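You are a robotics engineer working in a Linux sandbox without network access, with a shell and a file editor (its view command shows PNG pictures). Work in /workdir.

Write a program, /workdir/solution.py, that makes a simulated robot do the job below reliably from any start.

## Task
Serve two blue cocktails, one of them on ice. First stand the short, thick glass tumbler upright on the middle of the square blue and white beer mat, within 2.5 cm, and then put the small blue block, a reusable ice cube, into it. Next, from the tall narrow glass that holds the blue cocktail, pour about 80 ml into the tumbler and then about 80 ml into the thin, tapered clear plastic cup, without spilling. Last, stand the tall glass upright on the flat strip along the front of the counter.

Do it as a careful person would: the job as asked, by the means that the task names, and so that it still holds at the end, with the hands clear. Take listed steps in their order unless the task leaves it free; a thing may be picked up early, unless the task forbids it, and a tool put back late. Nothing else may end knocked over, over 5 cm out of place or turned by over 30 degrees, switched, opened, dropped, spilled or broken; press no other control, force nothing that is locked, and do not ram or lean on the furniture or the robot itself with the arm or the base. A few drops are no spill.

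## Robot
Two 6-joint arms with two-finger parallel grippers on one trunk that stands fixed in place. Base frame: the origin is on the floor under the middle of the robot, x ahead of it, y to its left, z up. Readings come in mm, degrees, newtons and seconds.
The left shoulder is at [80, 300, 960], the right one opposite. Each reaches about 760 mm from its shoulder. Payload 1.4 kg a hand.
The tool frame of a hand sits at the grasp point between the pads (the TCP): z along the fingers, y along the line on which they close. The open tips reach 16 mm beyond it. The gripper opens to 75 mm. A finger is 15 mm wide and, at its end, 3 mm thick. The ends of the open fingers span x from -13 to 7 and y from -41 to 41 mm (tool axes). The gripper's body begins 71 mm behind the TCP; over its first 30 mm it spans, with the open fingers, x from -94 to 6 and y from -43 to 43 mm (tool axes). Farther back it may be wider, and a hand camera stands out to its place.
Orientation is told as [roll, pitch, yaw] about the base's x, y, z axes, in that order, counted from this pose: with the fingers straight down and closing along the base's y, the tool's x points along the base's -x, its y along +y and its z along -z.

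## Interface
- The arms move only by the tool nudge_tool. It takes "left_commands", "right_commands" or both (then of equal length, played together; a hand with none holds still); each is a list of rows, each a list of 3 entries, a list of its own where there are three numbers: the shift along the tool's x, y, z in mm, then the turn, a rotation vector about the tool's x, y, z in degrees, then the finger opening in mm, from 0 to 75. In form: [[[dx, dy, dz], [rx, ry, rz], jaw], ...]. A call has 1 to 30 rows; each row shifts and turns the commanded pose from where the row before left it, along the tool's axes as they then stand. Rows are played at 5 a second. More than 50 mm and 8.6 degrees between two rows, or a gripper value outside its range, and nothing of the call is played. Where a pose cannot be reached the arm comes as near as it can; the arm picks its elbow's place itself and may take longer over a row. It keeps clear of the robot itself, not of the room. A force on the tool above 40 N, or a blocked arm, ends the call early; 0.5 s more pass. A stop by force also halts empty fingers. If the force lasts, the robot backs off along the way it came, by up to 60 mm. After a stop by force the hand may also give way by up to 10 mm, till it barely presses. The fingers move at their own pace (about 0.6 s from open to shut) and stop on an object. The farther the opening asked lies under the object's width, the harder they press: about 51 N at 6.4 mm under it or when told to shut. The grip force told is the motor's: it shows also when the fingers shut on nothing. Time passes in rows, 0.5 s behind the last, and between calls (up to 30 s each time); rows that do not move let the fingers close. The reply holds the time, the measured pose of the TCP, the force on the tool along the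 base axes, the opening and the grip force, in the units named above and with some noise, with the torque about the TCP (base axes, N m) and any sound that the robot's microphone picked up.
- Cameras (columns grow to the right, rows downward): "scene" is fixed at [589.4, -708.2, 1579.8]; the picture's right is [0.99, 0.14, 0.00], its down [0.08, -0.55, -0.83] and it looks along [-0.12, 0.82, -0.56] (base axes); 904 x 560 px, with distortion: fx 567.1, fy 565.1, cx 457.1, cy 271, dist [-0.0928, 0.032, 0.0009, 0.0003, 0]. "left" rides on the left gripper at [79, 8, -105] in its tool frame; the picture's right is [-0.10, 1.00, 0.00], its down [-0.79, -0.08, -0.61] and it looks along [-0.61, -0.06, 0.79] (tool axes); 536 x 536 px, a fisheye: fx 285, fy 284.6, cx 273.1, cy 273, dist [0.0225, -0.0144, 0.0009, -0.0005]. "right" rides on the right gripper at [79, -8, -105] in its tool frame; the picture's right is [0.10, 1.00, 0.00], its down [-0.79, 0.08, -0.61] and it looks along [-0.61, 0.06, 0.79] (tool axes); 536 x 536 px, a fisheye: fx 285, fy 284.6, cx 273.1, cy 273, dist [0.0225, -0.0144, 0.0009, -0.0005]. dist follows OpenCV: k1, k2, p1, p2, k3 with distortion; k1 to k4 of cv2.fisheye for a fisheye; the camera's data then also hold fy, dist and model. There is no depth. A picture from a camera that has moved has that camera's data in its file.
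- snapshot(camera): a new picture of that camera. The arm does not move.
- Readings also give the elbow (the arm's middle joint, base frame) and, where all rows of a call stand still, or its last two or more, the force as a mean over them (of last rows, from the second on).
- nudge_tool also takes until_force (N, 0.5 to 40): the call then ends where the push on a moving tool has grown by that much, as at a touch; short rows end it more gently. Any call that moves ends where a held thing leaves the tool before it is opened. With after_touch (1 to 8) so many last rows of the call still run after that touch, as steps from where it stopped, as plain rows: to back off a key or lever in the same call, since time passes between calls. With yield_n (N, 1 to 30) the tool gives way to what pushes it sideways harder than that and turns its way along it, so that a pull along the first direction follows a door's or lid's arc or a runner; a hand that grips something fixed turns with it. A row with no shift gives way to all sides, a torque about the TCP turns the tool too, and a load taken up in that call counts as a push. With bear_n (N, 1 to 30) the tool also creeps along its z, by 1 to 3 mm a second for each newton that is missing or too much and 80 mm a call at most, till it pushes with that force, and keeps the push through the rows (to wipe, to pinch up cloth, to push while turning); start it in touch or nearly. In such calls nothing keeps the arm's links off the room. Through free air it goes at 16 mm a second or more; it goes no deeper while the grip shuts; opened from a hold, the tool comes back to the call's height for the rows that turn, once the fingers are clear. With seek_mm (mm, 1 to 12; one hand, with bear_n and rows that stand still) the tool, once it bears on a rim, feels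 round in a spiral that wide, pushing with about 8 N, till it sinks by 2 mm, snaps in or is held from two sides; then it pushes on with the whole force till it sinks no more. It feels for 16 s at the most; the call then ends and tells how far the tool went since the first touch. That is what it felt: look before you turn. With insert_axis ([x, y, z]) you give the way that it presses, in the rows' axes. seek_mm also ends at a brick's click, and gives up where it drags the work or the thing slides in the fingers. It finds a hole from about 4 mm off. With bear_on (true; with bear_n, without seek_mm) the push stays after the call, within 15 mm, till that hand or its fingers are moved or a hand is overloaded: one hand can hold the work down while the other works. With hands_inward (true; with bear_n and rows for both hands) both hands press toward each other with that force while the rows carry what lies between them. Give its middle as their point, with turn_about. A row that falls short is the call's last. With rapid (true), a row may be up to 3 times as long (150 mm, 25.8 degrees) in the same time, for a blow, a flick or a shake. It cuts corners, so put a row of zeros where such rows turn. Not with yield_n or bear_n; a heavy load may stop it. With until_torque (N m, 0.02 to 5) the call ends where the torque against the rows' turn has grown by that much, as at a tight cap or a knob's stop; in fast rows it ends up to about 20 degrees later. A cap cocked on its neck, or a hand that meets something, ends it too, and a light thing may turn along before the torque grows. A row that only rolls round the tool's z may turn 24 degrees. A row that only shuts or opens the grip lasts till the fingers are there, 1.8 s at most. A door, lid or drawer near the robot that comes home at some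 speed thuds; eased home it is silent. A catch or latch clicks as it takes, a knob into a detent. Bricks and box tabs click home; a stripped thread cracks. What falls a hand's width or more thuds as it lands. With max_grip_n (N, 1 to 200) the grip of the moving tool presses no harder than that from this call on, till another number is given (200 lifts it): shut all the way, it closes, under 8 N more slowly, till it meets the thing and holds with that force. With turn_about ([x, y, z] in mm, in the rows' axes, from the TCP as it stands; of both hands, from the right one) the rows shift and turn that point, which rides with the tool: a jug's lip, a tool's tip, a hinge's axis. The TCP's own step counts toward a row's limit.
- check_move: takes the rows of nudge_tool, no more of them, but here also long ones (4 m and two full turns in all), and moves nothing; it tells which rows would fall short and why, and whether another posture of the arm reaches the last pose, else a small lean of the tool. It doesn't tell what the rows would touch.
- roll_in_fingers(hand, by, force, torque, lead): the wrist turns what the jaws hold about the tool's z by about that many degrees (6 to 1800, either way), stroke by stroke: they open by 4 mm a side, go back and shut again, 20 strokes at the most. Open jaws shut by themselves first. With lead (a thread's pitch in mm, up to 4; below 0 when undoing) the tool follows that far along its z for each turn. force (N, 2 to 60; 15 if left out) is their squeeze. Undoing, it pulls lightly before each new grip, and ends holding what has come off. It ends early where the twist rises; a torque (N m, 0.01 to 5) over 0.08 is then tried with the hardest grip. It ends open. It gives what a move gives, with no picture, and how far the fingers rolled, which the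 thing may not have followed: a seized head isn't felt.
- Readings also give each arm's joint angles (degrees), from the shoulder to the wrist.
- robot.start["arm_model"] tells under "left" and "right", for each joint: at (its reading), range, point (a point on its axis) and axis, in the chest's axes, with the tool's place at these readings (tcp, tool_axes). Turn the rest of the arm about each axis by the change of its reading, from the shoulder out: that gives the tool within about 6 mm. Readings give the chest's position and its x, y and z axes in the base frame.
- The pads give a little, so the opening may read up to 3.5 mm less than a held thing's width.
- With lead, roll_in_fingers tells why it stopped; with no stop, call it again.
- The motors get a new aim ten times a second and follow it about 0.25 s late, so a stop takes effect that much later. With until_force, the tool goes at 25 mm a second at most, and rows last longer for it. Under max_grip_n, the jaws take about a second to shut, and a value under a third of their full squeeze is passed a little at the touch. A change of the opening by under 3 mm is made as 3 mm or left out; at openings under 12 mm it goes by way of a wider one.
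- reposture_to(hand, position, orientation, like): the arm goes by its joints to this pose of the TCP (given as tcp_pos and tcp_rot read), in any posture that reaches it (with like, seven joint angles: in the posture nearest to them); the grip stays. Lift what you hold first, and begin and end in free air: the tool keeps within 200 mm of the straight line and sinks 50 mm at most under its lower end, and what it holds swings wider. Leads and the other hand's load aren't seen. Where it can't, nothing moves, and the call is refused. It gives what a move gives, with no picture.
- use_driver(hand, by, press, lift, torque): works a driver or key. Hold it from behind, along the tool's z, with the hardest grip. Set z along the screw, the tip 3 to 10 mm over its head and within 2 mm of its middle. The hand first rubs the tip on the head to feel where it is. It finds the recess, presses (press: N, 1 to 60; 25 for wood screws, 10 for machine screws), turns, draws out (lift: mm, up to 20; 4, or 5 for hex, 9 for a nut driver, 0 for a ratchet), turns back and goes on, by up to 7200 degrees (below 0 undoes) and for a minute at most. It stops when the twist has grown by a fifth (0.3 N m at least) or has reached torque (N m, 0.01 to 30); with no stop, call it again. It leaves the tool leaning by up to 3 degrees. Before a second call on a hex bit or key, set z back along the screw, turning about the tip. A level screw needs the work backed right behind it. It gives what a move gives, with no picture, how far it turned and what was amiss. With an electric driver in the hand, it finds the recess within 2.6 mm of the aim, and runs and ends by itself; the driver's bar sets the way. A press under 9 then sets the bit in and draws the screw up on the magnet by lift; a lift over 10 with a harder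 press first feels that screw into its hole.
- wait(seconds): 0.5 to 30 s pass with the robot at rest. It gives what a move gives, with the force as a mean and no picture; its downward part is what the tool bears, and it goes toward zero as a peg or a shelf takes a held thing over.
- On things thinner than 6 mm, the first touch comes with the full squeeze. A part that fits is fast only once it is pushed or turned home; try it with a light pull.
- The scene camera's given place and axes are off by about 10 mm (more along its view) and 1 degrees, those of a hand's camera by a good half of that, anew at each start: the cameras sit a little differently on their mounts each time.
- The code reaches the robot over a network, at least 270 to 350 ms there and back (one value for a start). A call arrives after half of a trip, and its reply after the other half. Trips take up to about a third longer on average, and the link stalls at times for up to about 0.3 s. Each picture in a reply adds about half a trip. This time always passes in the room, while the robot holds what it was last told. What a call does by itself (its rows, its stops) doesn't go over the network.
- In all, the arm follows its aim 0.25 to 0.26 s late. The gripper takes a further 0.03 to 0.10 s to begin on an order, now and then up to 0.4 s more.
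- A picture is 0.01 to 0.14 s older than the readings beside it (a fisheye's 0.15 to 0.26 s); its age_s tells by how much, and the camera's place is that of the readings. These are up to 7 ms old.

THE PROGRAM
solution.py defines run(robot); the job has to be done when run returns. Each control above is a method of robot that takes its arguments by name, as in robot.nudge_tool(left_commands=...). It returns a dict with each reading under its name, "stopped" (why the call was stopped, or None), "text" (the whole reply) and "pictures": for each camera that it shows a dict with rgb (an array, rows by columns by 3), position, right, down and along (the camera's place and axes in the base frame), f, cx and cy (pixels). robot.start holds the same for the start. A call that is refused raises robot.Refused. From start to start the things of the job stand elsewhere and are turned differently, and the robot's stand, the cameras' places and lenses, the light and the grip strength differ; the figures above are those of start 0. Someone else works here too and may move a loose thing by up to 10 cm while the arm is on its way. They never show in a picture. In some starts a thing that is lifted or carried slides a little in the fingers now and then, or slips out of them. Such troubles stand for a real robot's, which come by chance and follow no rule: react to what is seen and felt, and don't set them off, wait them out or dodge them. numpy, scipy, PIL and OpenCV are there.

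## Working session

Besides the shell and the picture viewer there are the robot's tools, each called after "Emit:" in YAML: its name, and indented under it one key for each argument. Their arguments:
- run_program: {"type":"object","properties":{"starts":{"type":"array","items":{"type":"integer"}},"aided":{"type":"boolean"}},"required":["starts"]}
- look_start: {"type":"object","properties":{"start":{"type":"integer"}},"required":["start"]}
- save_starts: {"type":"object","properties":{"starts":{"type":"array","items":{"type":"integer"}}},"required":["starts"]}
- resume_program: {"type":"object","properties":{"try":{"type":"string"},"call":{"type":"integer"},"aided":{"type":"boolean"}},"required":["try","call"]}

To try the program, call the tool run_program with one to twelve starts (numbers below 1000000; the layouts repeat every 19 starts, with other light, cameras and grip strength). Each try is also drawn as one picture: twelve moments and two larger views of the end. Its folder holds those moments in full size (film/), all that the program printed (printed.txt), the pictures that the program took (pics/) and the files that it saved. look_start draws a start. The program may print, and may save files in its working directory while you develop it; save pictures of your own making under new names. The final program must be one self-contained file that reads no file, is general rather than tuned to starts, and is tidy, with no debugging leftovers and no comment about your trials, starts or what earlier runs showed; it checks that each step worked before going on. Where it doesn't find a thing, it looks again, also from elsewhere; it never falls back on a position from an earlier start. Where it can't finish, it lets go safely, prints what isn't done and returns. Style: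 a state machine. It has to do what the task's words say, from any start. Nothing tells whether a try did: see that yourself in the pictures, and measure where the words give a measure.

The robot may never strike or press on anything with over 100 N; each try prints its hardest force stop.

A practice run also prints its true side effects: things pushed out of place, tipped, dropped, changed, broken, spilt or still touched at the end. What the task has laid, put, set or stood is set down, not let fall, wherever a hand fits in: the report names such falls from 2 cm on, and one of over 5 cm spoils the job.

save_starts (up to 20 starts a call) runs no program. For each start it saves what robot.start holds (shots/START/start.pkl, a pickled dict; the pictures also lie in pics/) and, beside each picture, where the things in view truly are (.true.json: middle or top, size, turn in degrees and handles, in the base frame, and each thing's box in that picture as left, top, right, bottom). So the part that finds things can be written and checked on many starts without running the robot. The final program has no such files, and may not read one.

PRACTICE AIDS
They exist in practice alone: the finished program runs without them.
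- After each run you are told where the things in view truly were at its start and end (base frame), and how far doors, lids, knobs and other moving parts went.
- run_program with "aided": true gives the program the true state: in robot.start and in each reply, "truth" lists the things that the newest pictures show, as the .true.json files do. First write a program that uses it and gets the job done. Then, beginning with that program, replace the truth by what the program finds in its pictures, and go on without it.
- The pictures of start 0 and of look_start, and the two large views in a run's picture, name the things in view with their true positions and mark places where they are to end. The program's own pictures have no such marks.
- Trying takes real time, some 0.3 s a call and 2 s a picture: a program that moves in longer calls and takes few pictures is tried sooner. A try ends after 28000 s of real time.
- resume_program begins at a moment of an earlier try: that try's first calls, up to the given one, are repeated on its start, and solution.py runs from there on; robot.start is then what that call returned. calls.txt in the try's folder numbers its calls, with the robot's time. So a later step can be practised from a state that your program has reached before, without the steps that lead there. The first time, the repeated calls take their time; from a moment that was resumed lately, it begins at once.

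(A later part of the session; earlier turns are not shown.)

Emit:
run_program:
  starts: [0,1,5,17]
  aided: true

```text
start 0: the program ran to its end; ended at 387 s after 175 calls; force stops 0; side effects: none; picture: runs/008_start0/film.png
truly, at the start (base frame, mm): tumbler middle [488.0, 273.0, 946.0], turned -110.0 degrees; beer mat middle [515.0, -81.0, 901.0], turned 162.0 degrees; small block middle [526.0, 64.0, 922.0], turned 73.0 degrees; tall glass middle [598.0, -195.0, 975.0], turned -97.0 degrees; plastic cup middle [700.0, -205.0, 933.0], turned -90.0 degrees; counter front strip top [510.0, 200.0, 900.0], turned -90.0 degrees; third lane key middle [403.0, 286.0, 775.0], slid to -0.0 (shut 0.0, open 5.0); fifth lane key middle [403.0, -205.0, 775.0], slid to -0.0 (shut 0.0, open 5.0); sixth lane key middle [403.0, -448.0, 775.0], slid to -0.0 (shut 0.0, open 5.0); second lane key middle [403.0, 521.0, 775.0], slid to -0.0 (shut 0.0, open 5.0); fourth lane key middle [403.0, 43.0, 775.0], slid to -0.0 (shut 0.0, open 5.0); fifth cup carrier middle [701.0, -205.0, 886.0], slid to 334.8 (shut 0.0, open 335.0)
truly, at the end (base frame, mm): tumbler middle [515.0, -87.0, 948.0], turned -166.0 degrees; beer mat middle [515.0, -81.0, 901.0], turned 161.0 degrees; small block middle [516.0, -88.0, 936.0], turned 48.0 degrees; tall glass middle [560.0, -265.0, 975.0], turned -101.0 degrees; plastic cup middle [700.0, -205.0, 933.0], turned -90.0 degrees; counter front strip top [510.0, 200.0, 900.0], turned -90.0 degrees; sixth lane key middle [403.0, -448.0, 775.0], slid to -0.0 (shut 0.0, open 5.0); fifth lane key middle [403.0, -205.0, 775.0], slid to -0.0 (shut 0.0, open 5.0)
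truly, parts that move: third lane key slides from 0 (shut) to 5 (open) mm: -0 at the start, -0 to -0 on the way, -0 at the end; fifth lane key slides from 0 (shut) to 5 (open) mm: -0 at the start, -0 to -0 on the way, -0 at the end; sixth lane key slides from 0 (shut) to 5 (open) mm: -0 at the start, -0 to -0 on the way, -0 at the end; second lane key slides from 0 (shut) to 5 (open) mm: -0 at the start, -0 to -0 on the way, -0 at the end; fourth lane key slides from 0 (shut) to 5 (open) mm: -0 at the start, -0 to -0 on the way, -0 at the end; fifth cup carrier slides from 0 (shut) to 335 (open) mm: 334.8 at the start, 334.8 to 334.8 on the way, 334.8 at the end; third cup carrier slides from 0 (shut) to 318 (open) mm: 0 at the start, 0 to 0 on the way, 0 at the end; first lane key slides from 0 (shut) to 5 (open) mm: -0 at the start, -0 to -0 on the way, -0 at the end
Setback: the cup can't be found

start 1: the program ran to its end; ended at 294 s after 141 calls; force stops 0; side effects: none; picture: runs/008_start1/film.png
truly, at the start (base frame, mm): tumbler middle [538.0, 125.0, 946.0], turned -54.0 degrees; beer mat middle [560.0, -88.0, 901.0], turned -93.0 degrees; small block middle [466.0, -113.0, 922.0], turned -47.0 degrees; tall glass middle [478.0, -308.0, 975.0], turned 36.0 degrees; plastic cup middle [700.0, -255.0, 933.0], turned -90.0 degrees; counter front strip top [510.0, 150.0, 900.0], turned -90.0 degrees; fifth lane key middle [403.0, -255.0, 775.0], slid to -0.0 (shut 0.0, open 5.0); third lane key middle [403.0, 236.0, 775.0], slid to -0.0 (shut 0.0, open 5.0); second lane key middle [403.0, 471.0, 775.0], slid to -0.0 (shut 0.0, open 5.0); fourth lane key middle [403.0, -7.0, 775.0], slid to -0.0 (shut 0.0, open 5.0); sixth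 lane key middle [403.0, -498.0, 775.0], slid to -0.0 (shut 0.0, open 5.0); fifth cup carrier middle [701.0, -255.0, 886.0], slid to 334.8 (shut 0.0, open 335.0); first lane key middle [403.0, 712.0, 775.0], slid to -0.0 (shut 0.0, open 5.0)
truly, at the end (base frame, mm): tumbler middle [560.0, -96.0, 948.0], turned -47.0 degrees; beer mat middle [560.0, -88.0, 901.0], turned -93.0 degrees; small block middle [561.0, -97.0, 936.0], turned -68.0 degrees; tall glass middle [527.0, -301.0, 975.0], turned -1.0 degrees; plastic cup middle [700.0, -255.0, 933.0], turned -90.0 degrees; counter front strip top [510.0, 150.0, 900.0], turned -90.0 degrees; fifth lane key middle [403.0, -255.0, 775.0], slid to -0.0 (shut 0.0, open 5.0); sixth lane key middle [403.0, -498.0, 775.0], slid to -0.0 (shut 0.0, open 5.0); fifth cup carrier middle [701.0, -255.0, 886.0], slid to 334.8 (shut 0.0, open 335.0)
truly, parts that move: fifth lane key slides from 0 (shut) to 5 (open) mm: -0 at the start, -0 to -0 on the way, -0 at the end; third lane key slides from 0 (shut) to 5 (open) mm: -0 at the start, -0 to -0 on the way, -0 at the end; second lane key slides from 0 (shut) to 5 (open) mm: -0 at the start, -0 to -0 on the way, -0 at the end; fourth lane key slides from 0 (shut) to 5 (open) mm: -0 at the start, -0 to -0 on the way, -0 at the end; sixth lane key slides from 0 (shut) to 5 (open) mm: -0 at the start, -0 to -0 on the way, -0 at the end; fifth cup carrier slides from 0 (shut) to 335 (open) mm: 334.8 at the start, 334.8 to 334.8 on the way, 334.8 at the end; first lane key slides from 0 (shut) to 5 (open) mm: -0 at the start, -0 to -0 on the way, -0 at the end; sixth cup carrier slides from 0 (shut) to 377 (open) mm: 0 at the start, 0 to 0 on the way, 0 at the end

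start 5: the program ran to its end; ended at 333 s after 161 calls; force stops 0; side effects: none; picture: runs/008_start5/film.png
truly, at the start (base frame, mm): tumbler middle [589.0, 22.0, 946.0], turned 175.0 degrees; beer mat middle [449.0, -241.0, 901.0], turned 87.0 degrees; small block middle [454.0, -112.0, 922.0], turned -47.0 degrees; tall glass middle [621.0, -466.0, 975.0], turned 131.0 degrees; plastic cup middle [700.0, -305.0, 933.0], turned -90.0 degrees; counter front strip top [510.0, 100.0, 900.0], turned -90.0 degrees; fifth lane key middle [403.0, -305.0, 775.0], slid to -0.0 (shut 0.0, open 5.0); third lane key middle [403.0, 186.0, 775.0], slid to -0.0 (shut 0.0, open 5.0); second lane key middle [403.0, 421.0, 775.0], slid to -0.0 (shut 0.0, open 5.0); sixth lane key middle [403.0, -548.0, 775.0], slid to -0.0 (shut 0.0, open 5.0); fourth lane key middle [403.0, -57.0, 775.0], slid to -0.0 (shut 0.0, open 5.0); first lane key middle [403.0, 662.0, 775.0], slid to -0.0 (shut 0.0, open 5.0); fifth cup carrier middle [701.0, -305.0, 886.0], slid to 334.8 (shut 0.0, open 335.0)
truly, at the end (base frame, mm): tumbler middle [450.0, -246.0, 948.0], turned 164.0 degrees; beer mat middle [449.0, -241.0, 901.0], turned 86.0 degrees; small block middle [450.0, -246.0, 936.0], turned -82.0 degrees; tall glass middle [563.0, -395.0, 975.0], turned 124.0 degrees; plastic cup middle [700.0, -306.0, 933.0], turned -90.0 degrees; counter front strip top [510.0, 100.0, 900.0], turned -90.0 degrees; second lane key middle [403.0, 421.0, 775.0], slid to -0.0 (shut 0.0, open 5.0); fifth lane key middle [403.0, -305.0, 775.0], slid to -0.0 (shut 0.0, open 5.0); sixth lane key middle [403.0, -548.0, 775.0], slid to -0.0 (shut 0.0, open 5.0); third lane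 key middle [403.0, 186.0, 775.0], slid to -0.0 (shut 0.0, open 5.0); fifth cup carrier middle [701.0, -305.0, 886.0], slid to 334.8 (shut 0.0, open 335.0); first lane key middle [403.0, 662.0, 775.0], slid to -0.0 (shut 0.0, open 5.0); fourth lane key middle [403.0, -57.0, 775.0], slid to -0.0 (shut 0.0, open 5.0)
truly, parts that move: fifth lane key slides from 0 (shut) to 5 (open) mm: -0 at the start, -0 to -0 on the way, -0 at the end; third lane key slides from 0 (shut) to 5 (open) mm: -0 at the start, -0 to -0 on the way, -0 at the end; second lane key slides from 0 (shut) to 5 (open) mm: -0 at the start, -0 to -0 on the way, -0 at the end; sixth lane key slides from 0 (shut) to 5 (open) mm: -0 at the start, -0 to -0 on the way, -0 at the end; fourth lane key slides from 0 (shut) to 5 (open) mm: -0 at the start, -0 to -0 on the way, -0 at the end; first lane key slides from 0 (shut) to 5 (open) mm: -0 at the start, -0 to -0 on the way, -0 at the end; fifth cup carrier slides from 0 (shut) to 335 (open) mm: 334.8 at the start, 334.8 to 334.8 on the way, 334.8 at the end; fourth cup carrier slides from 0 (shut) to 319 (open) mm: 0 at the start, 0 to 0 on the way, 0 at the end

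start 17: the program ran to its end; ended at 292 s after 145 calls; force stops 0; side effects: none; picture: runs/008_start17/film.png
truly, at the start (base frame, mm): tumbler middle [484.0, 73.0, 946.0], turned -66.0 degrees; beer mat middle [435.0, -233.0, 901.0], turned -106.0 degrees; small block middle [461.0, -112.0, 922.0], turned -123.0 degrees; tall glass middle [522.0, -380.0, 975.0], turned 81.0 degrees; plastic cup middle [700.0, -355.0, 933.0], turned -90.0 degrees; counter front strip top [510.0, 50.0, 900.0], turned -90.0 degrees; fifth lane key middle [403.0, -355.0, 775.0], slid to -0.0 (shut 0.0, open 5.0); second lane key middle [403.0, 371.0, 775.0], slid to -0.0 (shut 0.0, open 5.0); third lane key middle [403.0, 136.0, 775.0], slid to -0.0 (shut 0.0, open 5.0); fourth lane key middle [403.0, -107.0, 775.0], slid to -0.0 (shut 0.0, open 5.0); sixth lane key middle [403.0, -598.0, 775.0], slid to -0.0 (shut 0.0, open 5.0); first lane key middle [403.0, 612.0, 775.0], slid to -0.0 (shut 0.0, open 5.0); fifth cup carrier middle [701.0, -355.0, 886.0], slid to 334.8 (shut 0.0, open 335.0)
truly, at the end (base frame, mm): tumbler middle [434.0, -236.0, 948.0], turned -60.0 degrees; beer mat middle [435.0, -233.0, 901.0], turned -106.0 degrees; small block middle [434.0, -236.0, 936.0], turned -170.0 degrees; tall glass middle [498.0, -386.0, 975.0], turned 58.0 degrees; plastic cup middle [700.0, -355.0, 933.0], turned -90.0 degrees; counter front strip top [510.0, 50.0, 900.0], turned -90.0 degrees; fifth lane key middle [403.0, -355.0, 775.0], slid to -0.0 (shut 0.0, open 5.0); second lane key middle [403.0, 371.0, 775.0], slid to -0.0 (shut 0.0, open 5.0); sixth lane key middle [403.0, -598.0, 775.0], slid to -0.0 (shut 0.0, open 5.0); third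 lane key middle [403.0, 136.0, 775.0], slid to -0.0 (shut 0.0, open 5.0); fourth lane key middle [403.0, -107.0, 775.0], slid to -0.0 (shut 0.0, open 5.0); fifth cup carrier middle [701.0, -355.0, 886.0], slid to 334.8 (shut 0.0, open 335.0)
truly, parts that move: fifth lane key slides from 0 (shut) to 5 (open) mm: -0 at the start, -0 to -0 on the way, -0 at the end; second lane key slides from 0 (shut) to 5 (open) mm: -0 at the start, -0 to -0 on the way, -0 at the end; third lane key slides from 0 (shut) to 5 (open) mm: -0 at the start, -0 to -0 on the way, -0 at the end; fourth lane key slides from 0 (shut) to 5 (open) mm: -0 at the start, -0 to -0 on the way, -0 at the end; sixth lane key slides from 0 (shut) to 5 (open) mm: -0 at the start, -0 to -0 on the way, -0 at the end; first lane key slides from 0 (shut) to 5 (open) mm: -0 at the start, -0 to -0 on the way, -0 at the end; fifth cup carrier slides from 0 (shut) to 335 (open) mm: 334.8 at the start, 334.8 to 334.8 on the way, 334.8 at the end; sixth cup carrier slides from 0 (shut) to 377 (open) mm: 0 at the start, 0 to 0 on the way, 0 at the end
```

```bash
cd /workdir; ls runs/008_start1; cut -c1-190 runs/008_start1/notes.txt | sed 's/\[ */[/g; s/  */ /g'
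```

```text
calls.txt
film
film.png
log.pkl
notes.txt
pics
printed.txt
solution.py
#0 t0 == prepare
#2 t3 mount left True [-5. -2.2 12. ]
#4 t7 mount right True [3.9 5.1 -4. ]
#4 t7 == survey
#5 t7 saw scene mat score 1.00 z -26.3 tilt [-0.1 0.1] d 1070 map-true [-16.5 -4.7]
#5 t7 saw scene cube score 0.97 z 2.5 tilt [-0.1 0.1] d 1017 map-true [-15.9 -4.2]
#5 t7 saw scene glass score 1.00 z -2.9 tilt [0. 0.] d 955 map-true [-14.4 -5.3]
#5 t7 saw scene tumbler score 1.00 z 0.7 tilt [0.1 0.1] d 1153 map-true [-15. -6.1]
#5 t7 -- search glass
#7 t12 saw right glass score 0.88 z 1.5 tilt [-1.1 -2.1] d 326 map-true [-7.5 -0.4]
#7 t12 -- search tumbler
#10 t18 saw left mat score 1.00 z 13.3 tilt [-0.3 -3.5] d 440 map-true [-7.5 -3.5]
#10 t18 saw left tumbler score 0.93 z 0.2 tilt [-0.7 -0.8] d 309 map-true [-9.5 -2.2]
#10 t18 -- search cube
#12 t22 saw left mat score 0.98 z 3.0 tilt [-0.8 0.1] d 269 map-true [-10.3 -3.1]
#12 t22 saw left cube score 0.97 z 1.4 tilt [-0.2 0.1] d 211 map-true [-10.1 -2.2]
#12 t22 -- search cup
#15 t31 saw right cup score 0.66 z 1.3 tilt [0.1 -1.4] d 274 map-true [-6.4 -4.5]
#15 t31 == take_tumbler
#16 t31 miss scene mat span 75
#16 t31 miss scene mat span 260
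#16 t31 miss scene cube span 73
#16 t31 miss scene cube span 260
#16 t31 saw scene glass score 1.00 z -1.8 tilt [0. 0.] d 953 map-true [-9.8 -2.4]
#16 t31 saw scene tumbler score 1.00 z 1.6 tilt [0.1 0.1] d 1153 map-true [-9.9 -2.3]
#16 t31 -- pick tumbler
#17 t36 grip 36.0 -> 35.9 err [1.6 0.7 -2. ] [-0.3 0.2 -0.1]
#17 t36 -- inspect tumbler
#19 t40 saw right tumbler score 0.72 z 7.4 tilt [1.1 0.7] d 217 map-true [-7.8 -0.9]
#23 t47 settled right at [544. 89. 1047.] err [0.1 -0.2 -2.1] [-0.2 0.1 0.1] trim [0.1 -1. -0.3 0. 0.2 -0.2]
#26 t53 settled right at [544. 89. 987.] err [0.3 0.5 -2.8] [0.1 0.4 -0. ] trim [-0. -0. -0.2 0.3 0. -0.5]
#27 t54 grip 0.0 -> 6.9 err [0.7 -0.2 -3.3] [-0. 0.5 -0.2]
#29 t59 settled right at [544. 89. 1017.] err [1.4 1.4 -0.2] [0.4 -0.2 -0. ] trim [-0.1 0.2 -0.4 -1.9 0.1 -0.1]
#29 t59 holds tumbler right pitch 60.0 az 30 width 6.9 6.5 foot [74.8 37.5 49.6] offsets [-0.2 0.4 -0.1 2.7 -1. -1.2 -1.9 -2.4 1.6]
#29 t59 == place_tumbler
#29 t59 -- inspect mat
#31 t63 saw right mat score 0.80 z 0.2 tilt [-0.2 0.2] d 176 map-true [-8.5 -1.4]
#31 t63 -- set_down
#33 t67 settled right at [566. -125. 1022.] err [-0.4 -0.2 2.1] [0.2 -0.3 0.1] trim [-0.2 -0.7 -0.1 -2.2 -0.1 -0.2]
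#35 t71 settled right at [566. -125. 998.] err [0.2 0.5 -2.4] [-0.2 0.6 -0. ] trim [-0.2 -0.2 0.9 -3.3 -0.2 -0.1]
#37 t76 grip 36.0 -> 36.5 err [2.3 0.2 -7.3] [-0.1 0.2 -0.1]
#38 t79 -- inspect tumbler
#40 t81 saw right tumbler score 0.75 z 0.6 tilt [-0.3 0.4] d 238 map-true [-9.7 3.2]
#40 t81 saw right cup score 0.81 z -4.2 tilt [-0.9 -0.2] d 343 map-true [-5. 1.]
#40 t81 == take_cube
#41 t81 miss scene mat span 67
#41 t81 miss scene mat span 260
#41 t81 saw scene cube score 0.79 z 2.8 tilt [-0.1 0. ] d 1017 map-true [-9.2 1.2]
#41 t81 saw scene glass score 1.00 z -1.7 tilt [0. 0.] d 953 map-true [-8. 0.9]
#41 t81 saw scene tumbler score 0.71 z -1.9 tilt [-0. 0.1] d 1045 map-true [-8.6 2.4]
#41 t81 -- pick cube
#42 t84 grip 62.0 -> 62.6 err [-0.5 -0.2 4.2] [0.3 -0.4 -0.3]
#42 t84 -- inspect cube
#44 t86 saw right cube score 0.97 z -1.2 tilt [0.3 0.3] d 195 map-true [-9.1 1.2]
#46 t91 settled right at [455. -113. 1007.] err [-0.4 1.1 -0.2] [-0.2 0. -0.4] trim [-0.5 0.5 -0.4 0.2 -0.9 -0.7]
#48 t95 settled right at [455. -113. 947.] err [-0.8 -0.1 -0.6] [-0.2 0.1 -0.5] trim [-0.1 0.7 0.3 -0.4 -0.2 -0.2]
#49 t96 grip 0.0 -> 44.3 err [-0.7 -0.3 -0.6] [-0.3 -0.1 -0.3]
#51 t101 settled right at [455. -113. 977.] err [0.5 0.8 2.6] [0.2 -0.5 -0.2] trim [0. -0.5 -0.6 -0.1 0.1 0. ]
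#51 t101 holds cube right pitch 40.0 az 44 width 44.3 44.3 foot [29.8 0. 37.4] offsets [0.1 0.2 0. 2.3 -0.7 -0.9 -2.9 -1. 1.7]
#51 t101 == lower_cube
#51 t101 -- inspect tumbler
#53 t104 saw right tumbler score 0.95 z 3.1 tilt [0.3 -0. ] d 262 map-true [-8.5 2.4]
#53 t104 saw right cup score 0.70 z -4.4 tilt [-0.6 0.4] d 408 map-true [-4.6 0.4]
#53 t104 cube in hand 0.9050031304359436 [0. 0.3 0.1 0.3] [0. -0.3]
#53 t104 -- inspect tumbler
#55 t108 saw right tumbler score 0.94 z 2.9 tilt [0.1 -0.3] d 274 map-true [-8.3 2.6]
#55 t108 cube in hand 0.8905522227287292 [0.6 0.4 -0. -0.3] [-0.5 0.5]
#55 t108 -- inspect tumbler
#57 t111 saw right tumbler score 0.94 z 0.6 tilt [-0.4 0.3] d 284 map-true [-8.2 2.6]
#57 t111 saw right cup score 0.72 z -3.7 tilt [-0.2 0.5] d 441 map-true [-4.8 0. ]
#57 t111 cube in hand 0.9126983880996704 [-0.6 -0.5 -0. -0.1] [0.5 -0.7]
#57 t111 -- inspect tumbler
#59 t115 saw right tumbler score 0.84 z -1.8 tilt [-0. 0.2] d 289 map-true [-8.3 2.6]
#59 t115 saw right cup score 0.69 z -4.4 tilt [-0.4 -0.9] d 352 map-true [-4.5 0.5]
#59 t115 cube in hand 0.9117236137390137 [-0.6 0.2 0. -0.1] [-0.3 -0.7]
#62 t122 settled right at [550. -93. 1052.] err [-0.3 0.3 0.9] [0. 0.1 -0.1] trim [0.1 -0.3 0.9 -1.4 0.3 0.2]
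#62 t122 depth 64.3277894941939
#64 t126 settled right at [550. -93. 1020.] err [-0.2 0.5 1.5] [-0. 0.3 0.3] trim [0.1 -1.2 1.1 -1.6 0.3 0.3]
#66 t130 grip 51.3 -> 51.4 err [-1.5 -1.4 -4.7] [-0.3 1.2 0.2]
#68 t135 grip 62.0 -> 62.4 err [-1.5 0.2 -12.3] [-0.9 2.6 0.3]
#68 t135 -- inspect tumbler
#69 t135 saw right tumbler score 0.86 z 2.4 tilt [0.4 -0.8] d 233 map-true [-8.5 3.4]
#69 t135 saw right cup score 0.77 z -3.0 tilt [-0.7 0. ] d 352 map-true [-4.7 0.7]
#69 t135 == take_glass
#70 t135 miss scene mat span 67
#70 t135 miss scene mat span 260
#70 t135 saw scene glass score 1.00 z -1.1 tilt [-0. 0.] d 952 map-true [-7.8 0.9]
#70 t135 saw scene tumbler score 0.77 z -3.0 tilt [-0. -0.] d 1046 map-true [-8.2 3.2]
#70 t135 -- pick glass
#71 t138 grip 75.0 -> 75.0 err [-1.5 0.2 -12.2] [-0.9 2.6 0.3]
#71 t138 -- inspect glass
#73 t141 saw right glass score 0.91 z -1.7 tilt [-0.6 -0.3] d 269 map-true [-7.6 1.1]
#73 t141 saw right tumbler score 0.69 z -4.0 tilt [0.1 0.2] d 419 map-true [-7.9 3.2]
#73 t141 saw right cup score 0.75 z -3.0 tilt [-0.4 0.6] d 432 map-true [-4.1 1. ]
#75 t147 settled right at [419. -346. 998.] err [-0.1 -1. 0.7] [0.1 -0. 0.1] trim [0.3 0.5 0.4 -0.5 0.4 0.2]
#78 t152 settled right at [471. -307. 988.] err [-0.3 -0.7 1.1] [0. 0. 0.1] trim [0.1 0.6 -0.2 -1.3 0.3 0.4]
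#79 t154 grip 0.0 -> 60.9 err [-0.1 -1.6 0.6] [-0.2 0.1 -0.1]
#81 t160 settled right at [471. -307. 1018.] err [0.3 -0.2 0.8] [-0.2 -0.6 0.3] trim [-0.1 -0.5 -0.1 -3.4 -0. 0.6]
#81 t160 holds glass right pitch 75.0 az 36 width 60.9 60.9 foot [84.1 0. 21.9] offsets [0. 0.5 -0.3 2. -0.8 -0.8 -5.1 -0.5 1.8]
#81 t160 == pour
#81 t160 -- inspect tumbler
#83 t164 saw right tumbler score 0.85 z 7.4 tilt [0.3 -0.3] d 256 map-true [-7.8 3.1]
#85 t168 settled right at [478. -17. 1124.] err [1.5 1.9 0.4] [0.1 -0.5 0.1] trim [0.1 0.5 -0.2 -4.7 0.2 0. ]
#86 t168 GAUGE 220.88939779530213 expected None (95.6043746390353, 1.0122488737106323)
#88 t175 settled right at [496. -35. 1025.] err [0. -0.5 -1.9] [-0.4 0.1 -0.2] trim [-0.3 1. -0.6 -3.2 -0.5 0.1]
#94 t190 settled right at [478. -17. 1124.] err [-1. -2. -1.5] [0.1 0.4 0.1] trim [0.3 -0.4 -0.5 -4. 0.7 -0.4]
#94 t190 TIP (Pour(target='tumbler', direction=np.float64(-45.19411707907305), azimuth=np.float64(22.805882920926944)), 55.940168212168516, 68.97098892212124) had 69.23729102203444
#95 t190 GAUGE 181.3269564529829 expected 165.88939779530213 (80.63039580333194, 0.9480950236320496)
#98 t198 settled right at [495. -35. 1029.] err [0.6 -0.6 0.6] [-0.1 -0.4 -0.2] trim [-0.2 1. -0.3 -2.4 -0.1 -0.1]
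#104 t213 settled right at [478. -17. 1124.] err [-0.3 -0. -4.1] [-0.1 0.3 0.2] trim [0.3 -0.4 -0.1 -3.7 0.6 -0.3]
#104 t213 TIP (Pour(target='tumbler', direction=np.float64(-45.19411707907305), azimuth=np.float64(22.805882920926944)), np.float64(63.23729102203444), np.float64(73.45512689822556)) had 7
#105 t213 GAUGE 143.4029528445897 expected 140.88939779530213 (66.27654886846712, 0.938077449798584)
#105 t213 == pour
#105 t213 -- inspect cup
#107 t219 saw right cup score 0.89 z -3.9 tilt [-0.1 -0.3] d 259 map-true [-4.7 1. ]
#109 t223 settled right at [663. -355. 1102.] err [0.5 -0. -2.4] [0.1 0.2 -0.3] trim [-0.3 1.2 0.4 -3.3 -0.6 -0.5]
#110 t223 GAUGE 142.97454836891484 expected 143.4029528445897 (66.11440216229269, 0.9818569421768188)
#112 t230 settled right at [671. -331. 1009.] err [-1.4 -0.9 -1.1] [0.4 0.3 -0.4] trim [0.2 1.2 0.3 -2.7 0. -0.2]
#118 t245 settled right at [663. -355. 1102.] err [-2.2 0.6 -4. ] [-0.5 0.6 -0.2] trim [-0.2 -0.2 -0.1 -3.2 -0.3 0.6]
#118 t245 TIP (Pour(target='cup', direction=np.float64(72.13322290882871), azimuth=np.float64(4.13322290882871)), np.float64(67.25640040301921), np.float64(78.92101681037066)) had 78.87063
#119 t245 GAUGE 82.8965982757077 expected 87.97454836891484 (43.375513391395884, 1.2808401584625244)
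#121 t252 settled right at [671. -331. 1012.] err [-1.7 -0. -0.9] [0.2 0.4 0.1] trim [0.2 1.9 -0.4 -1.7 -0.1 0.5]
#127 t267 settled right at [663. -355. 1102.] err [-1.2 -0.2 -4.6] [-0.3 0.7 -0.2] trim [-0.1 -0.3 1. -3.2 0.1 0.3]
#127 t267 TIP (Pour(target='cup', direction=np.float64(72.13322290882871), azimuth=np.float64(4.13322290882871)), np.float64(72.87063654841147), np.float64(81.09208856377496)) had 81.09309
#128 t267 GAUGE 65.0794326359996 expected 72.93557332231127 (36.631898686409876, 1.2854472398757935)
#128 t267 == stand_glass
#129 t267 miss scene mat span 67
#129 t267 miss scene mat span 260
#129 t267 saw scene tumbler score 0.87 z 0.1 tilt [0.1 -0.1] d 1042 map-true [-7.7 3. ]
#129 t267 -- set_down
#132 t275 settled right at [521. -300. 1017.] err [-0.3 0.1 -2.5] [0. 0.5 0. ] trim [0.3 0.1 1.2 -3. 0.6 0.1]
#134 t278 settled right at [521. -300. 993.] err [0.8 -0.7 1.6] [0. -0.2 0. ] trim [0.2 1.3 1. -3.2 0.3 0.1]
#136 t284 grip 75.0 -> 74.8 err [0.9 0.1 -3.9] [0.1 -0.1 0. ]
#137 t287 -- inspect glass
#139 t290 saw right glass score 0.91 z -2.2 tilt [-0. 0.1] d 302 map-true [-7.2 1.5]
#139 t290 saw right tumbler score 0.78 z -0.6 tilt [0.9 1. ] d 389 map-true [-8. 2.7]
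#139 t290 saw right cup score 0.60 z -1.9 tilt [0.5 1.6] d 424 map-true [-5.1 1. ]
#139 t290 == finish
#141 t294 miss scene mat span 65
#141 t294 miss scene mat span 260
#141 t294 saw scene glass score 1.00 z -2.3 tilt [0. 0.] d 963 map-true [-7.5 0.9]
#141 t294 saw scene tumbler score 0.86 z -0.0 tilt [0.1 -0.1] d 1043 map-true [-8. 2.8]
#141 t294 END {'tumbler': 77.48644495071244, 'cup': 77.89511573291524} 65.0794326359996 setbacks 0
```

View /workdir/runs/008_start1/film.png

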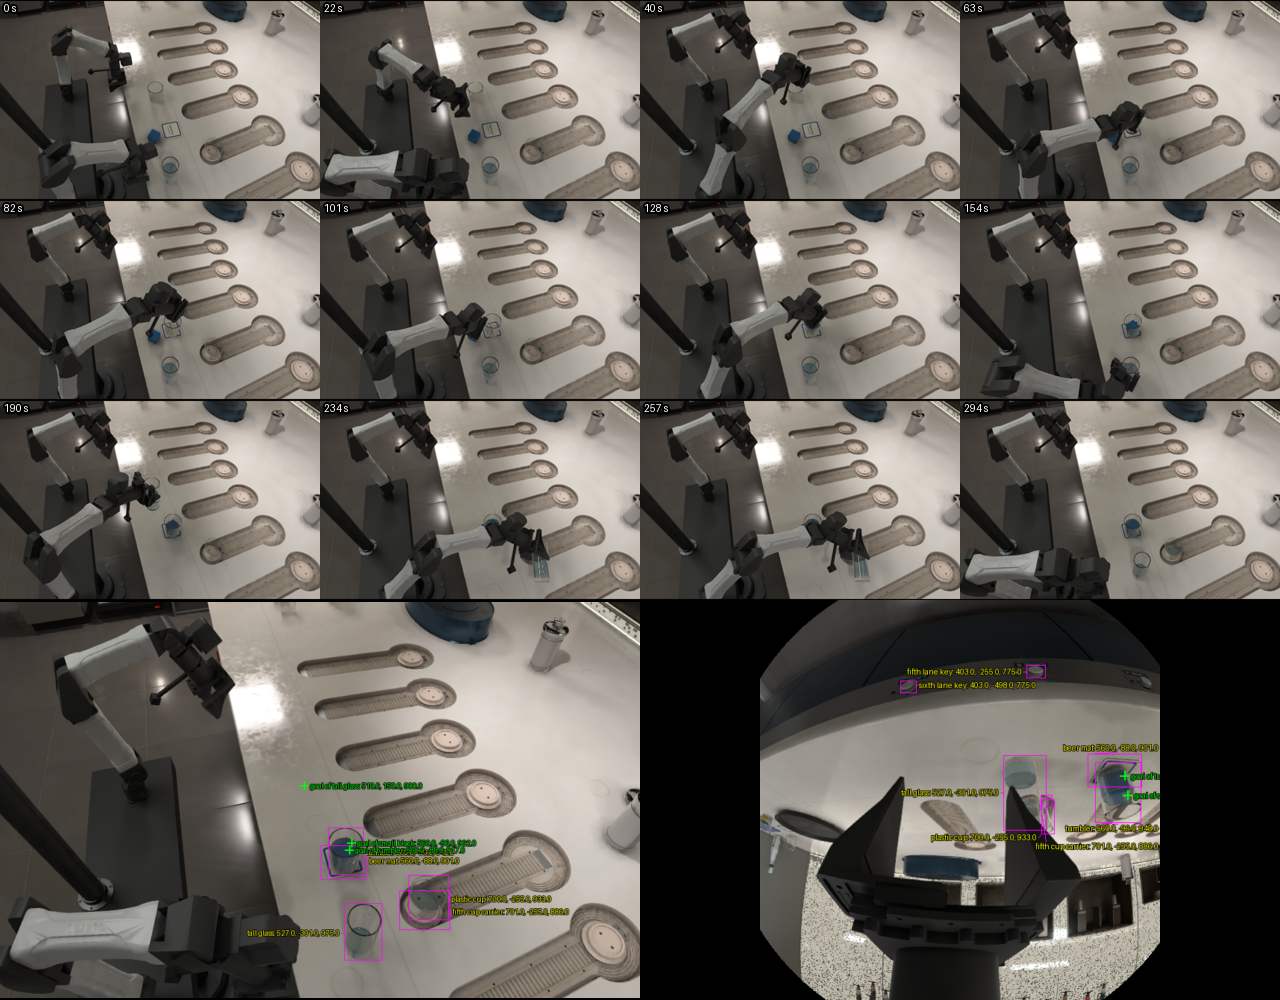

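```bash
cd /workdir && cat > dev/notes.sh <<'E'
#!/bin/bash
# notes.sh pattern runs...
p=$1; shift
for r in "$@"; do echo "### $r"; sed 's/np.float64//g; s/\[ */[/g; s/  */ /g; s/\([0-9]\.[0-9][0-9]\)[0-9]*/\1/g' $r/notes.txt | grep -E "$p" | cut -c1-200; done
E
chmod +x dev/notes.sh; dev/notes.sh 'GAUGE|TIP|holds|SETB|END|depth|STOP' runs/008_start{0,5,17} | sed 's/Pour(target=//; s/offsets.*//'; dev/notes.sh '^#[0-9]{1,2} t.*(cup|search|SETB)' runs/008_start0 | head -50
```

```text
### runs/008_start0
#46 t120 SETBACK the cup can't be found
#65 t160 holds tumbler left pitch 52.0 az 20 width 6.6 6.4 foot [63.6 37.5 56.2] 
#87 t203 holds cube left pitch 52.0 az -17 width 44.4 44.4 foot [34.4 -0. 25.3] 
#98 t222 depth 58.40
#120 t266 holds glass right pitch 75.0 az 11 width 61.2 61.2 foot [84.1 0. 21.9] 
#126 t277 GAUGE 218.71 expected None (94.78, 0.65)
#134 t298 TIP ('tumbler', direction=(-43.10), azimuth=(24.89)), 56.29, 69.19) had 69.07
#135 t298 GAUGE 138.91 expected 163.71 (64.57, 0.67)
#143 t313 GAUGE 156.11 expected 138.91 (71.08, 0.45)
#152 t336 TIP ('cup', direction=(76.09), azimuth=(8.09)), (61.32), (72.94)) had 73.12
#153 t336 GAUGE 119.09 expected 101.11 (57.07, 1.07)
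#162 t360 TIP ('cup', direction=(76.09), azimuth=(8.09)), (67.12), (77.65)) had 77.91
#163 t360 GAUGE 71.73 expected 76.11 (39.15, 1.14)
#175 t386 END {'tumbler': 79.80, 'cup': 84.37} 71.73 setbacks 1
### runs/008_start5
#28 t53 holds tumbler right pitch 52.0 az 20 width 6.6 6.6 foot [62.8 37.5 56.8] 
#51 t96 holds cube right pitch 24.0 az 43 width 44.6 44.6 foot [14.8 -0. 44.9] 
#62 t116 depth 64.32
#80 t149 holds glass right pitch 75.0 az 6 width 61.1 61.1 foot [84.4 0. 22.5] 
#85 t159 GAUGE 219.56 expected None (95.10, 0.80)
#91 t176 TIP ('tumbler', direction=(-59.89), azimuth=(8.10)), 56.15, 69.10) had 68.34
#92 t176 GAUGE 193.81 expected 164.56 (85.35, 0.80)
#98 t194 TIP ('tumbler', direction=(-59.89), azimuth=(8.10)), (62.34), (74.17)) had 73.46
#99 t194 GAUGE 151.32 expected 139.56 (69.27, 0.77)
#106 t212 TIP ('tumbler', direction=(-59.89), azimuth=(8.10)), (67.46), (74.66)) had 74.44
#107 t212 GAUGE 140.08 expected 145.44 (65.02, 0.83)
#113 t223 GAUGE 140.14 expected 140.08 (65.04, 0.98)
#121 t245 TIP ('cup', direction=(67.71), azimuth=(-0.28)), (68.44), (80.12)) had 80.70
#122 t245 GAUGE 70.02 expected 85.14 (38.50, 1.22)
#130 t266 TIP ('cup', direction=(67.71), azimuth=(-0.28)), (74.70), (81.83)) had 81.48
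#131 t266 GAUGE 70.21 expected 65.08 (38.57, 1.26)
#140 t289 TIP ('cup', direction=(67.71), azimuth=(-0.28)), (75.48), (82.64)) had 82.56
#141 t289 GAUGE 68.00 expected 65.18 (37.73, 1.24)
#148 t308 TIP ('cup', direction=(67.71), azimuth=(-0.28)), (76.56), (83.46)) had 83.19
#149 t308 GAUGE 63.14 expected 64.07 (35.90, 0.91)
#161 t332 END {'tumbler': 79.47, 'cup': 76.99} 63.14 setbacks 0
### runs/008_start17
#30 t61 holds tumbler right pitch 45.0 az 6 width 6.1 5.8 foot [57.9 37.5 63.4] 
#54 t105 holds cube right pitch 17.0 az 56 width 44.3 44.3 foot [8.5 0. 47.6] 
#64 t122 depth 67.88
#81 t154 holds glass right pitch 75.0 az 12 width 61.6 61.6 foot [84.2 0. 22.7] 
#86 t163 GAUGE 223.81 expected None (96.71, 0.93)
#94 t184 TIP ('tumbler', direction=(-58.28), azimuth=(9.71)), 55.44, 68.66) had 68.34
#95 t184 GAUGE 195.10 expected 168.81 (85.84, 0.93)
#104 t207 TIP ('tumbler', direction=(-58.28), azimuth=(9.71)), (62.34), (73.90)) had 73.68
#105 t207 GAUGE 145.86 expected 143.81 (67.21, 0.96)
#114 t223 GAUGE 145.49 expected 145.86 (67.06, 0.99)
#122 t245 TIP ('cup', direction=(62.57), azimuth=(-5.42)), (67.71), (79.37)) had 79.41
#123 t245 GAUGE 82.30 expected 90.49 (43.15, 1.21)
#131 t266 TIP ('cup', direction=(62.57), azimuth=(-5.42)), (73.41), (81.28)) had 81.42
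#132 t266 GAUGE 63.42 expected 73.89 (36.00, 1.23)
#145 t292 END {'tumbler': 77.94, 'cup': 82.07} 63.42 setbacks 0
### runs/008_start0
#5 t7 -- search glass
#7 t13 -- search tumbler
#10 t20 -- search mat
#12 t24 -- search cup
#15 t34 miss right cup span 260
#18 t42 miss left cup span 260
#21 t50 miss right cup span 260
#23 t55 miss right cup span 260
#26 t65 miss left cup span 260
#29 t74 miss right cup span 260
#32 t83 miss left cup span 260
#35 t91 miss right cup span 260
#37 t96 miss right cup span 260
#40 t105 miss left cup span 260
#43 t113 miss right cup span 260
#46 t120 miss left cup span 260
#46 t120 SETBACK the cup can't be found
#48 t124 -- search cup
#51 t132 saw right cup score 0.71 z -1.7 tilt [0.8 -0.7] d 293 map-true [1.9 -5.4]
```

```bash
cd /workdir && cat > dev/runv.py <<'E'
from truepose import *
import copy
def replay(m,run,want=lambda r:True):
    """yields (record, hand, view, truth) for each picture of a run, with the hand's state as it was"""
    log=pickle.load(open(run+'/log.pkl','rb')); T={}
    class R: pass
    r0=R(); r0.start=dict(log[0]); r0.start['pictures']={c:load(f'{run}/pics/000_{c}.png') for c in('left','right')}
    H={'left':m.Hand(r0,'left',1),'right':m.Hand(r0,'right',-1)}; last=log[0]
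    fs={os.path.basename(f).split('_')[0]:f for f in glob.glob(run+'/pics/*.png')}
    for i,r in enumerate(log):
        for t in r.get('truth',[]): T[t['name']]=t
        if 'left_tcp_pos' in r: last=r
        if i==0 or not r['pictures'] or not want(r): continue
        (c,_),=r['pictures'].items(); f=fs['%03d'%r['n']]; assert c in f; r['file']=f
        pic=load(f); nxt=log[min(i+1,len(log)-1)]; r['next']=nxt
        class Rob:
            def snapshot(s,camera): return {'pictures':{camera:pic}}
        if c=='scene':
            sc=m.SceneCamera(Rob()); sc.offsets=nxt['scene']; yield r,None,sc.look(),dict(T); continue
        h=H[c]; S=r['hands'][c]; h.robot=Rob(); h.reading=last; h.offsets=nxt['hands'][c]['offsets']; h.mount=log[-1]['hands'][c]['mount']; h.opening=S['opening']
        h.load=S['load'] and m.Load(*S['load']); h.aim=S['aim']
        yield r,h,h.look(),dict(T)
E
cd dev; python3 - <<'E'
from runv import *
m=module(); ims=[]
for s in (0,1,5,17):
    k=0
    for r,h,v,T in replay(m,f'/workdir/runs/008_start{s}',lambda r:r['tag']=='pour'):
        L=h.load; tv=h.in_tool_axes(v); up=m.UP@h.pose()[1]
        lv=r['next']['volume']/m.volume_at(13)+12
        im=big(v,1)
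        ang=m.bearing((tv.position-L.foot)@L.axes)
        for z,rad in((0,30),(12,29),(150,31)): dots(im,tv.project(m.posed(rad*m.heading(ang+np.arange(0,360,20))+z*m.UP,L.foot,L.axes)),1,(255,0,0),.8)
        dots(im,tv.project(m.posed(30*m.heading(ang+np.array([-70,-35,0,35,70]))+lv*m.UP,L.foot,L.axes)),1,(255,255,0),1.2)
        ims.append(label(im[0:440,150:390][::-1,::-1],'%d #%d %.0f'%(s,r['n'],lv)))
save(ims,7,rot=False); print(len(ims))
E
```

```text
Traceback (most recent call last):
  File "<stdin>", line 5, in <module>
  File "/workdir/dev/runv.py", line 14, in replay
    (c,_),=r['pictures'].items(); f=fs['%03d'%r['n']]; assert c in f; r['file']=f
                                    ~~^^^^^^^^^^^^^^^
KeyError: '126'
```

View /tmp/a.png

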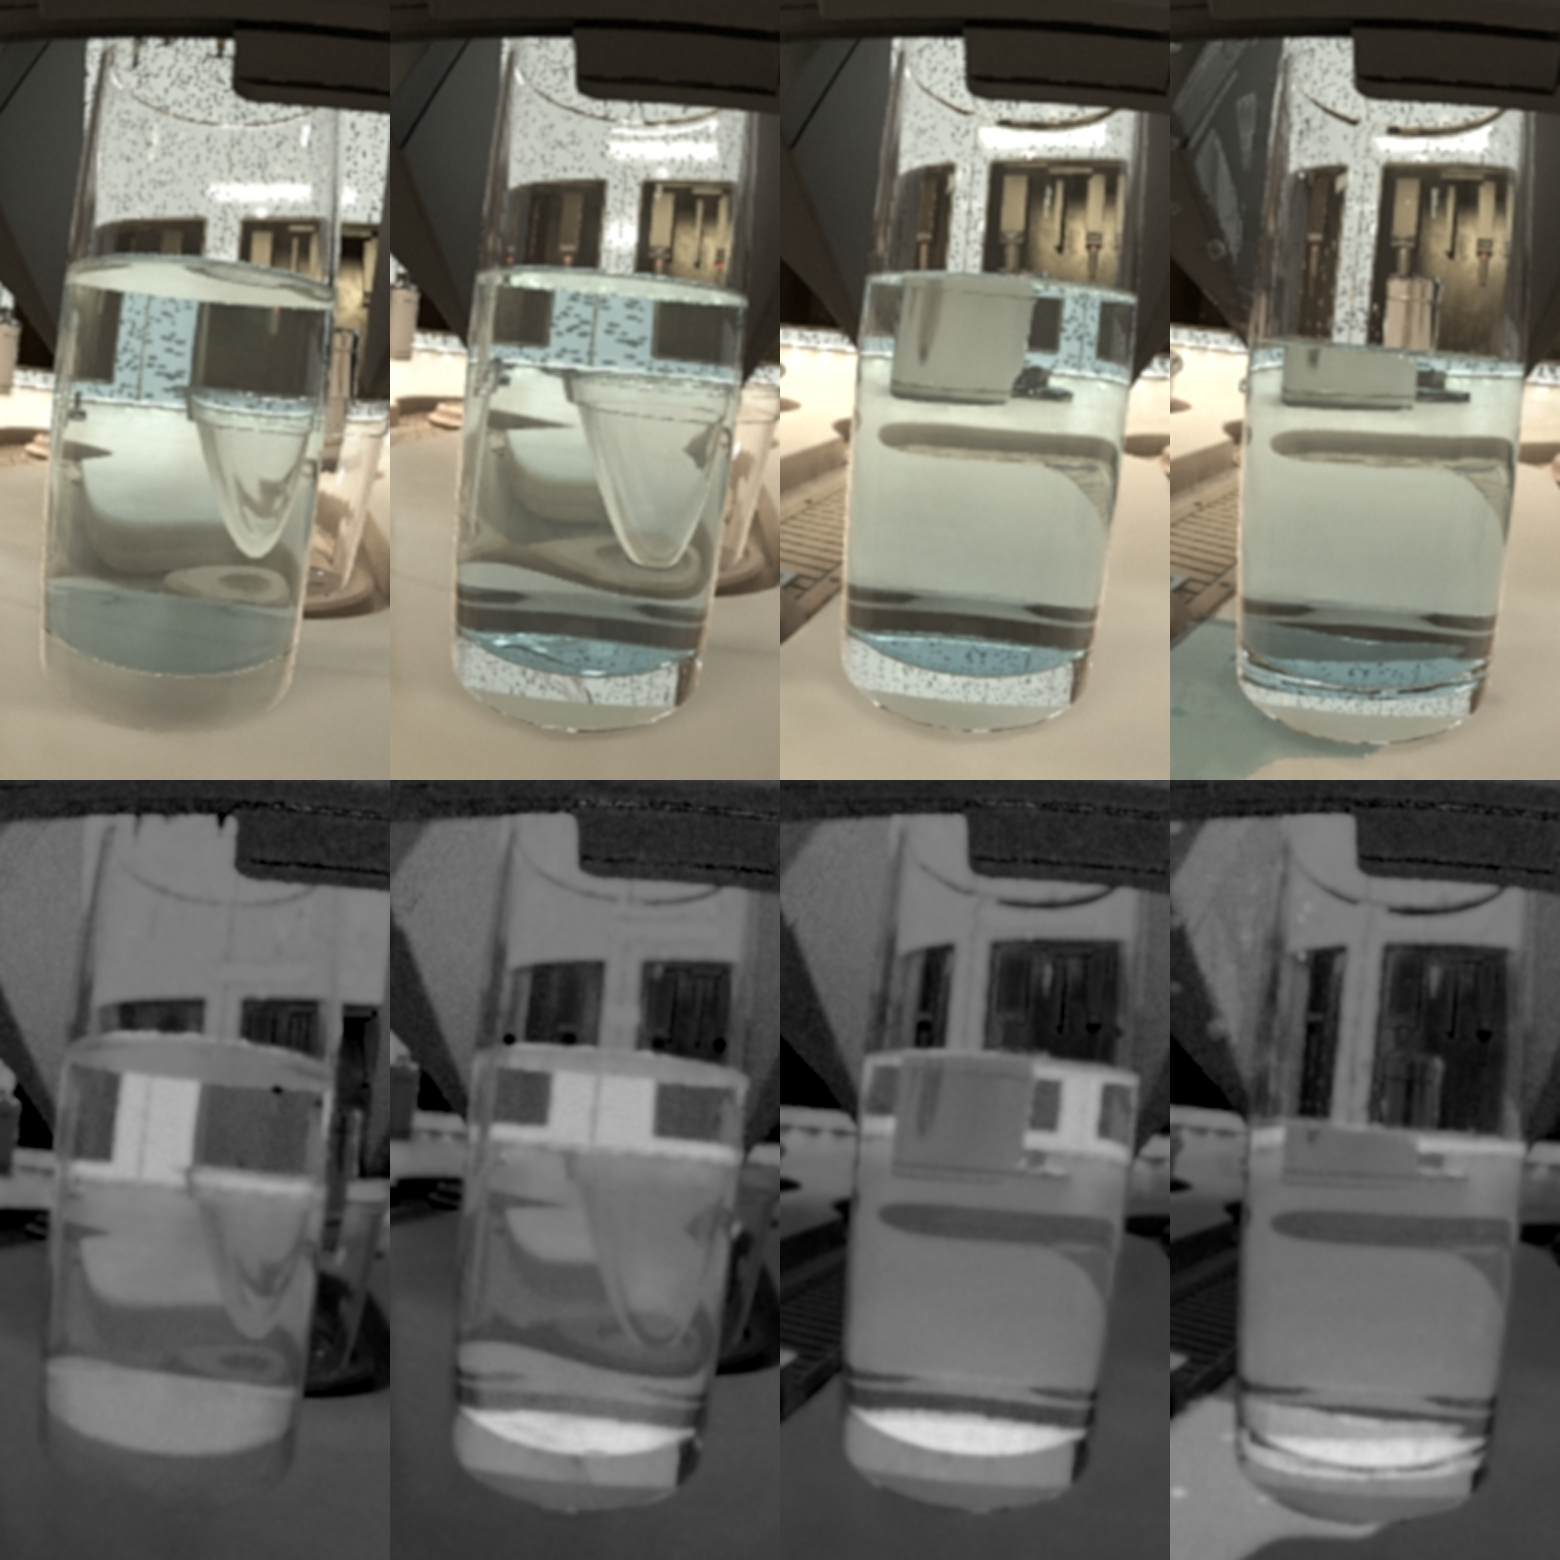

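```bash
cd /workdir && ls runs/008_start0/pics | grep png | tr '\n' ' '; echo; sed -n '1,8p;120,130p' runs/008_start0/calls.txt | cut -c1-120; python3 -c "
import pickle
L=pickle.load(open('runs/008_start0/log.pkl','rb')); print([(r['n'],list(r['pictures'])[0][0]) for r in L if r['pictures']])"
```

```text
000_left.png 000_right.png 000_scene.png 002_left.png 005_right.png 006_scene.png 008_right.png 012_left.png 015_left.png 019_right.png 023_left.png 027_right.png 030_right.png 034_left.png 038_right.png 042_left.png 046_right.png 049_right.png 053_left.png 057_right.png 061_left.png 064_scene.png 068_right.png 069_scene.png 074_left.png 087_left.png 097_left.png 098_scene.png 101_left.png 113_left.png 115_left.png 117_left.png 119_left.png 131_left.png 132_scene.png 136_right.png 141_right.png 150_right.png 155_right.png 159_right.png 160_scene.png 164_right.png 166_right.png 168_scene.png 170_right.png 173_right.png 179_right.png 180_scene.png 184_right.png 190_right.png 191_scene.png 195_right.png 196_scene.png 206_right.png 208_scene.png 
1 3.2 s nudge_tool
2 3.7 s snapshot
3 7.3 s nudge_tool
4 7.7 s snapshot
5 8.4 s snapshot
6 13.0 s nudge_tool
7 13.3 s snapshot
8 17.1 s nudge_tool
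120 266.2 s nudge_tool
121 270.8 s nudge_tool
122 271.2 s snapshot
123 273.2 s nudge_tool
124 274.9 s nudge_tool
125 276.6 s nudge_tool
126 277.0 s snapshot
127 281.3 s nudge_tool
128 283.0 s nudge_tool
129 287.9 s nudge_tool
130 288.2 s snapshot
[(0, 's'), (2, 'l'), (4, 'r'), (5, 's'), (7, 'r'), (10, 'l'), (12, 'l'), (15, 'r'), (18, 'l'), (21, 'r'), (23, 'r'), (26, 'l'), (29, 'r'), (32, 'l'), (35, 'r'), (37, 'r'), (40, 'l'), (43, 'r'), (46, 'l'), (48, 's'), (51, 'r'), (52, 's'), (56, 'l'), (67, 'l'), (75, 'l'), (76, 's'), (79, 'l'), (89, 'l'), (91, 'l'), (93, 'l'), (95, 'l'), (105, 'l'), (106, 's'), (110, 'r'), (114, 'r'), (122, 'r'), (126, 'r'), (130, 'r'), (131, 's'), (135, 'r'), (137, 'r'), (138, 's'), (140, 'r'), (143, 'r'), (148, 'r'), (149, 's'), (153, 'r'), (158, 'r'), (159, 's'), (163, 'r'), (164, 's'), (173, 'r'), (175, 's')]
```

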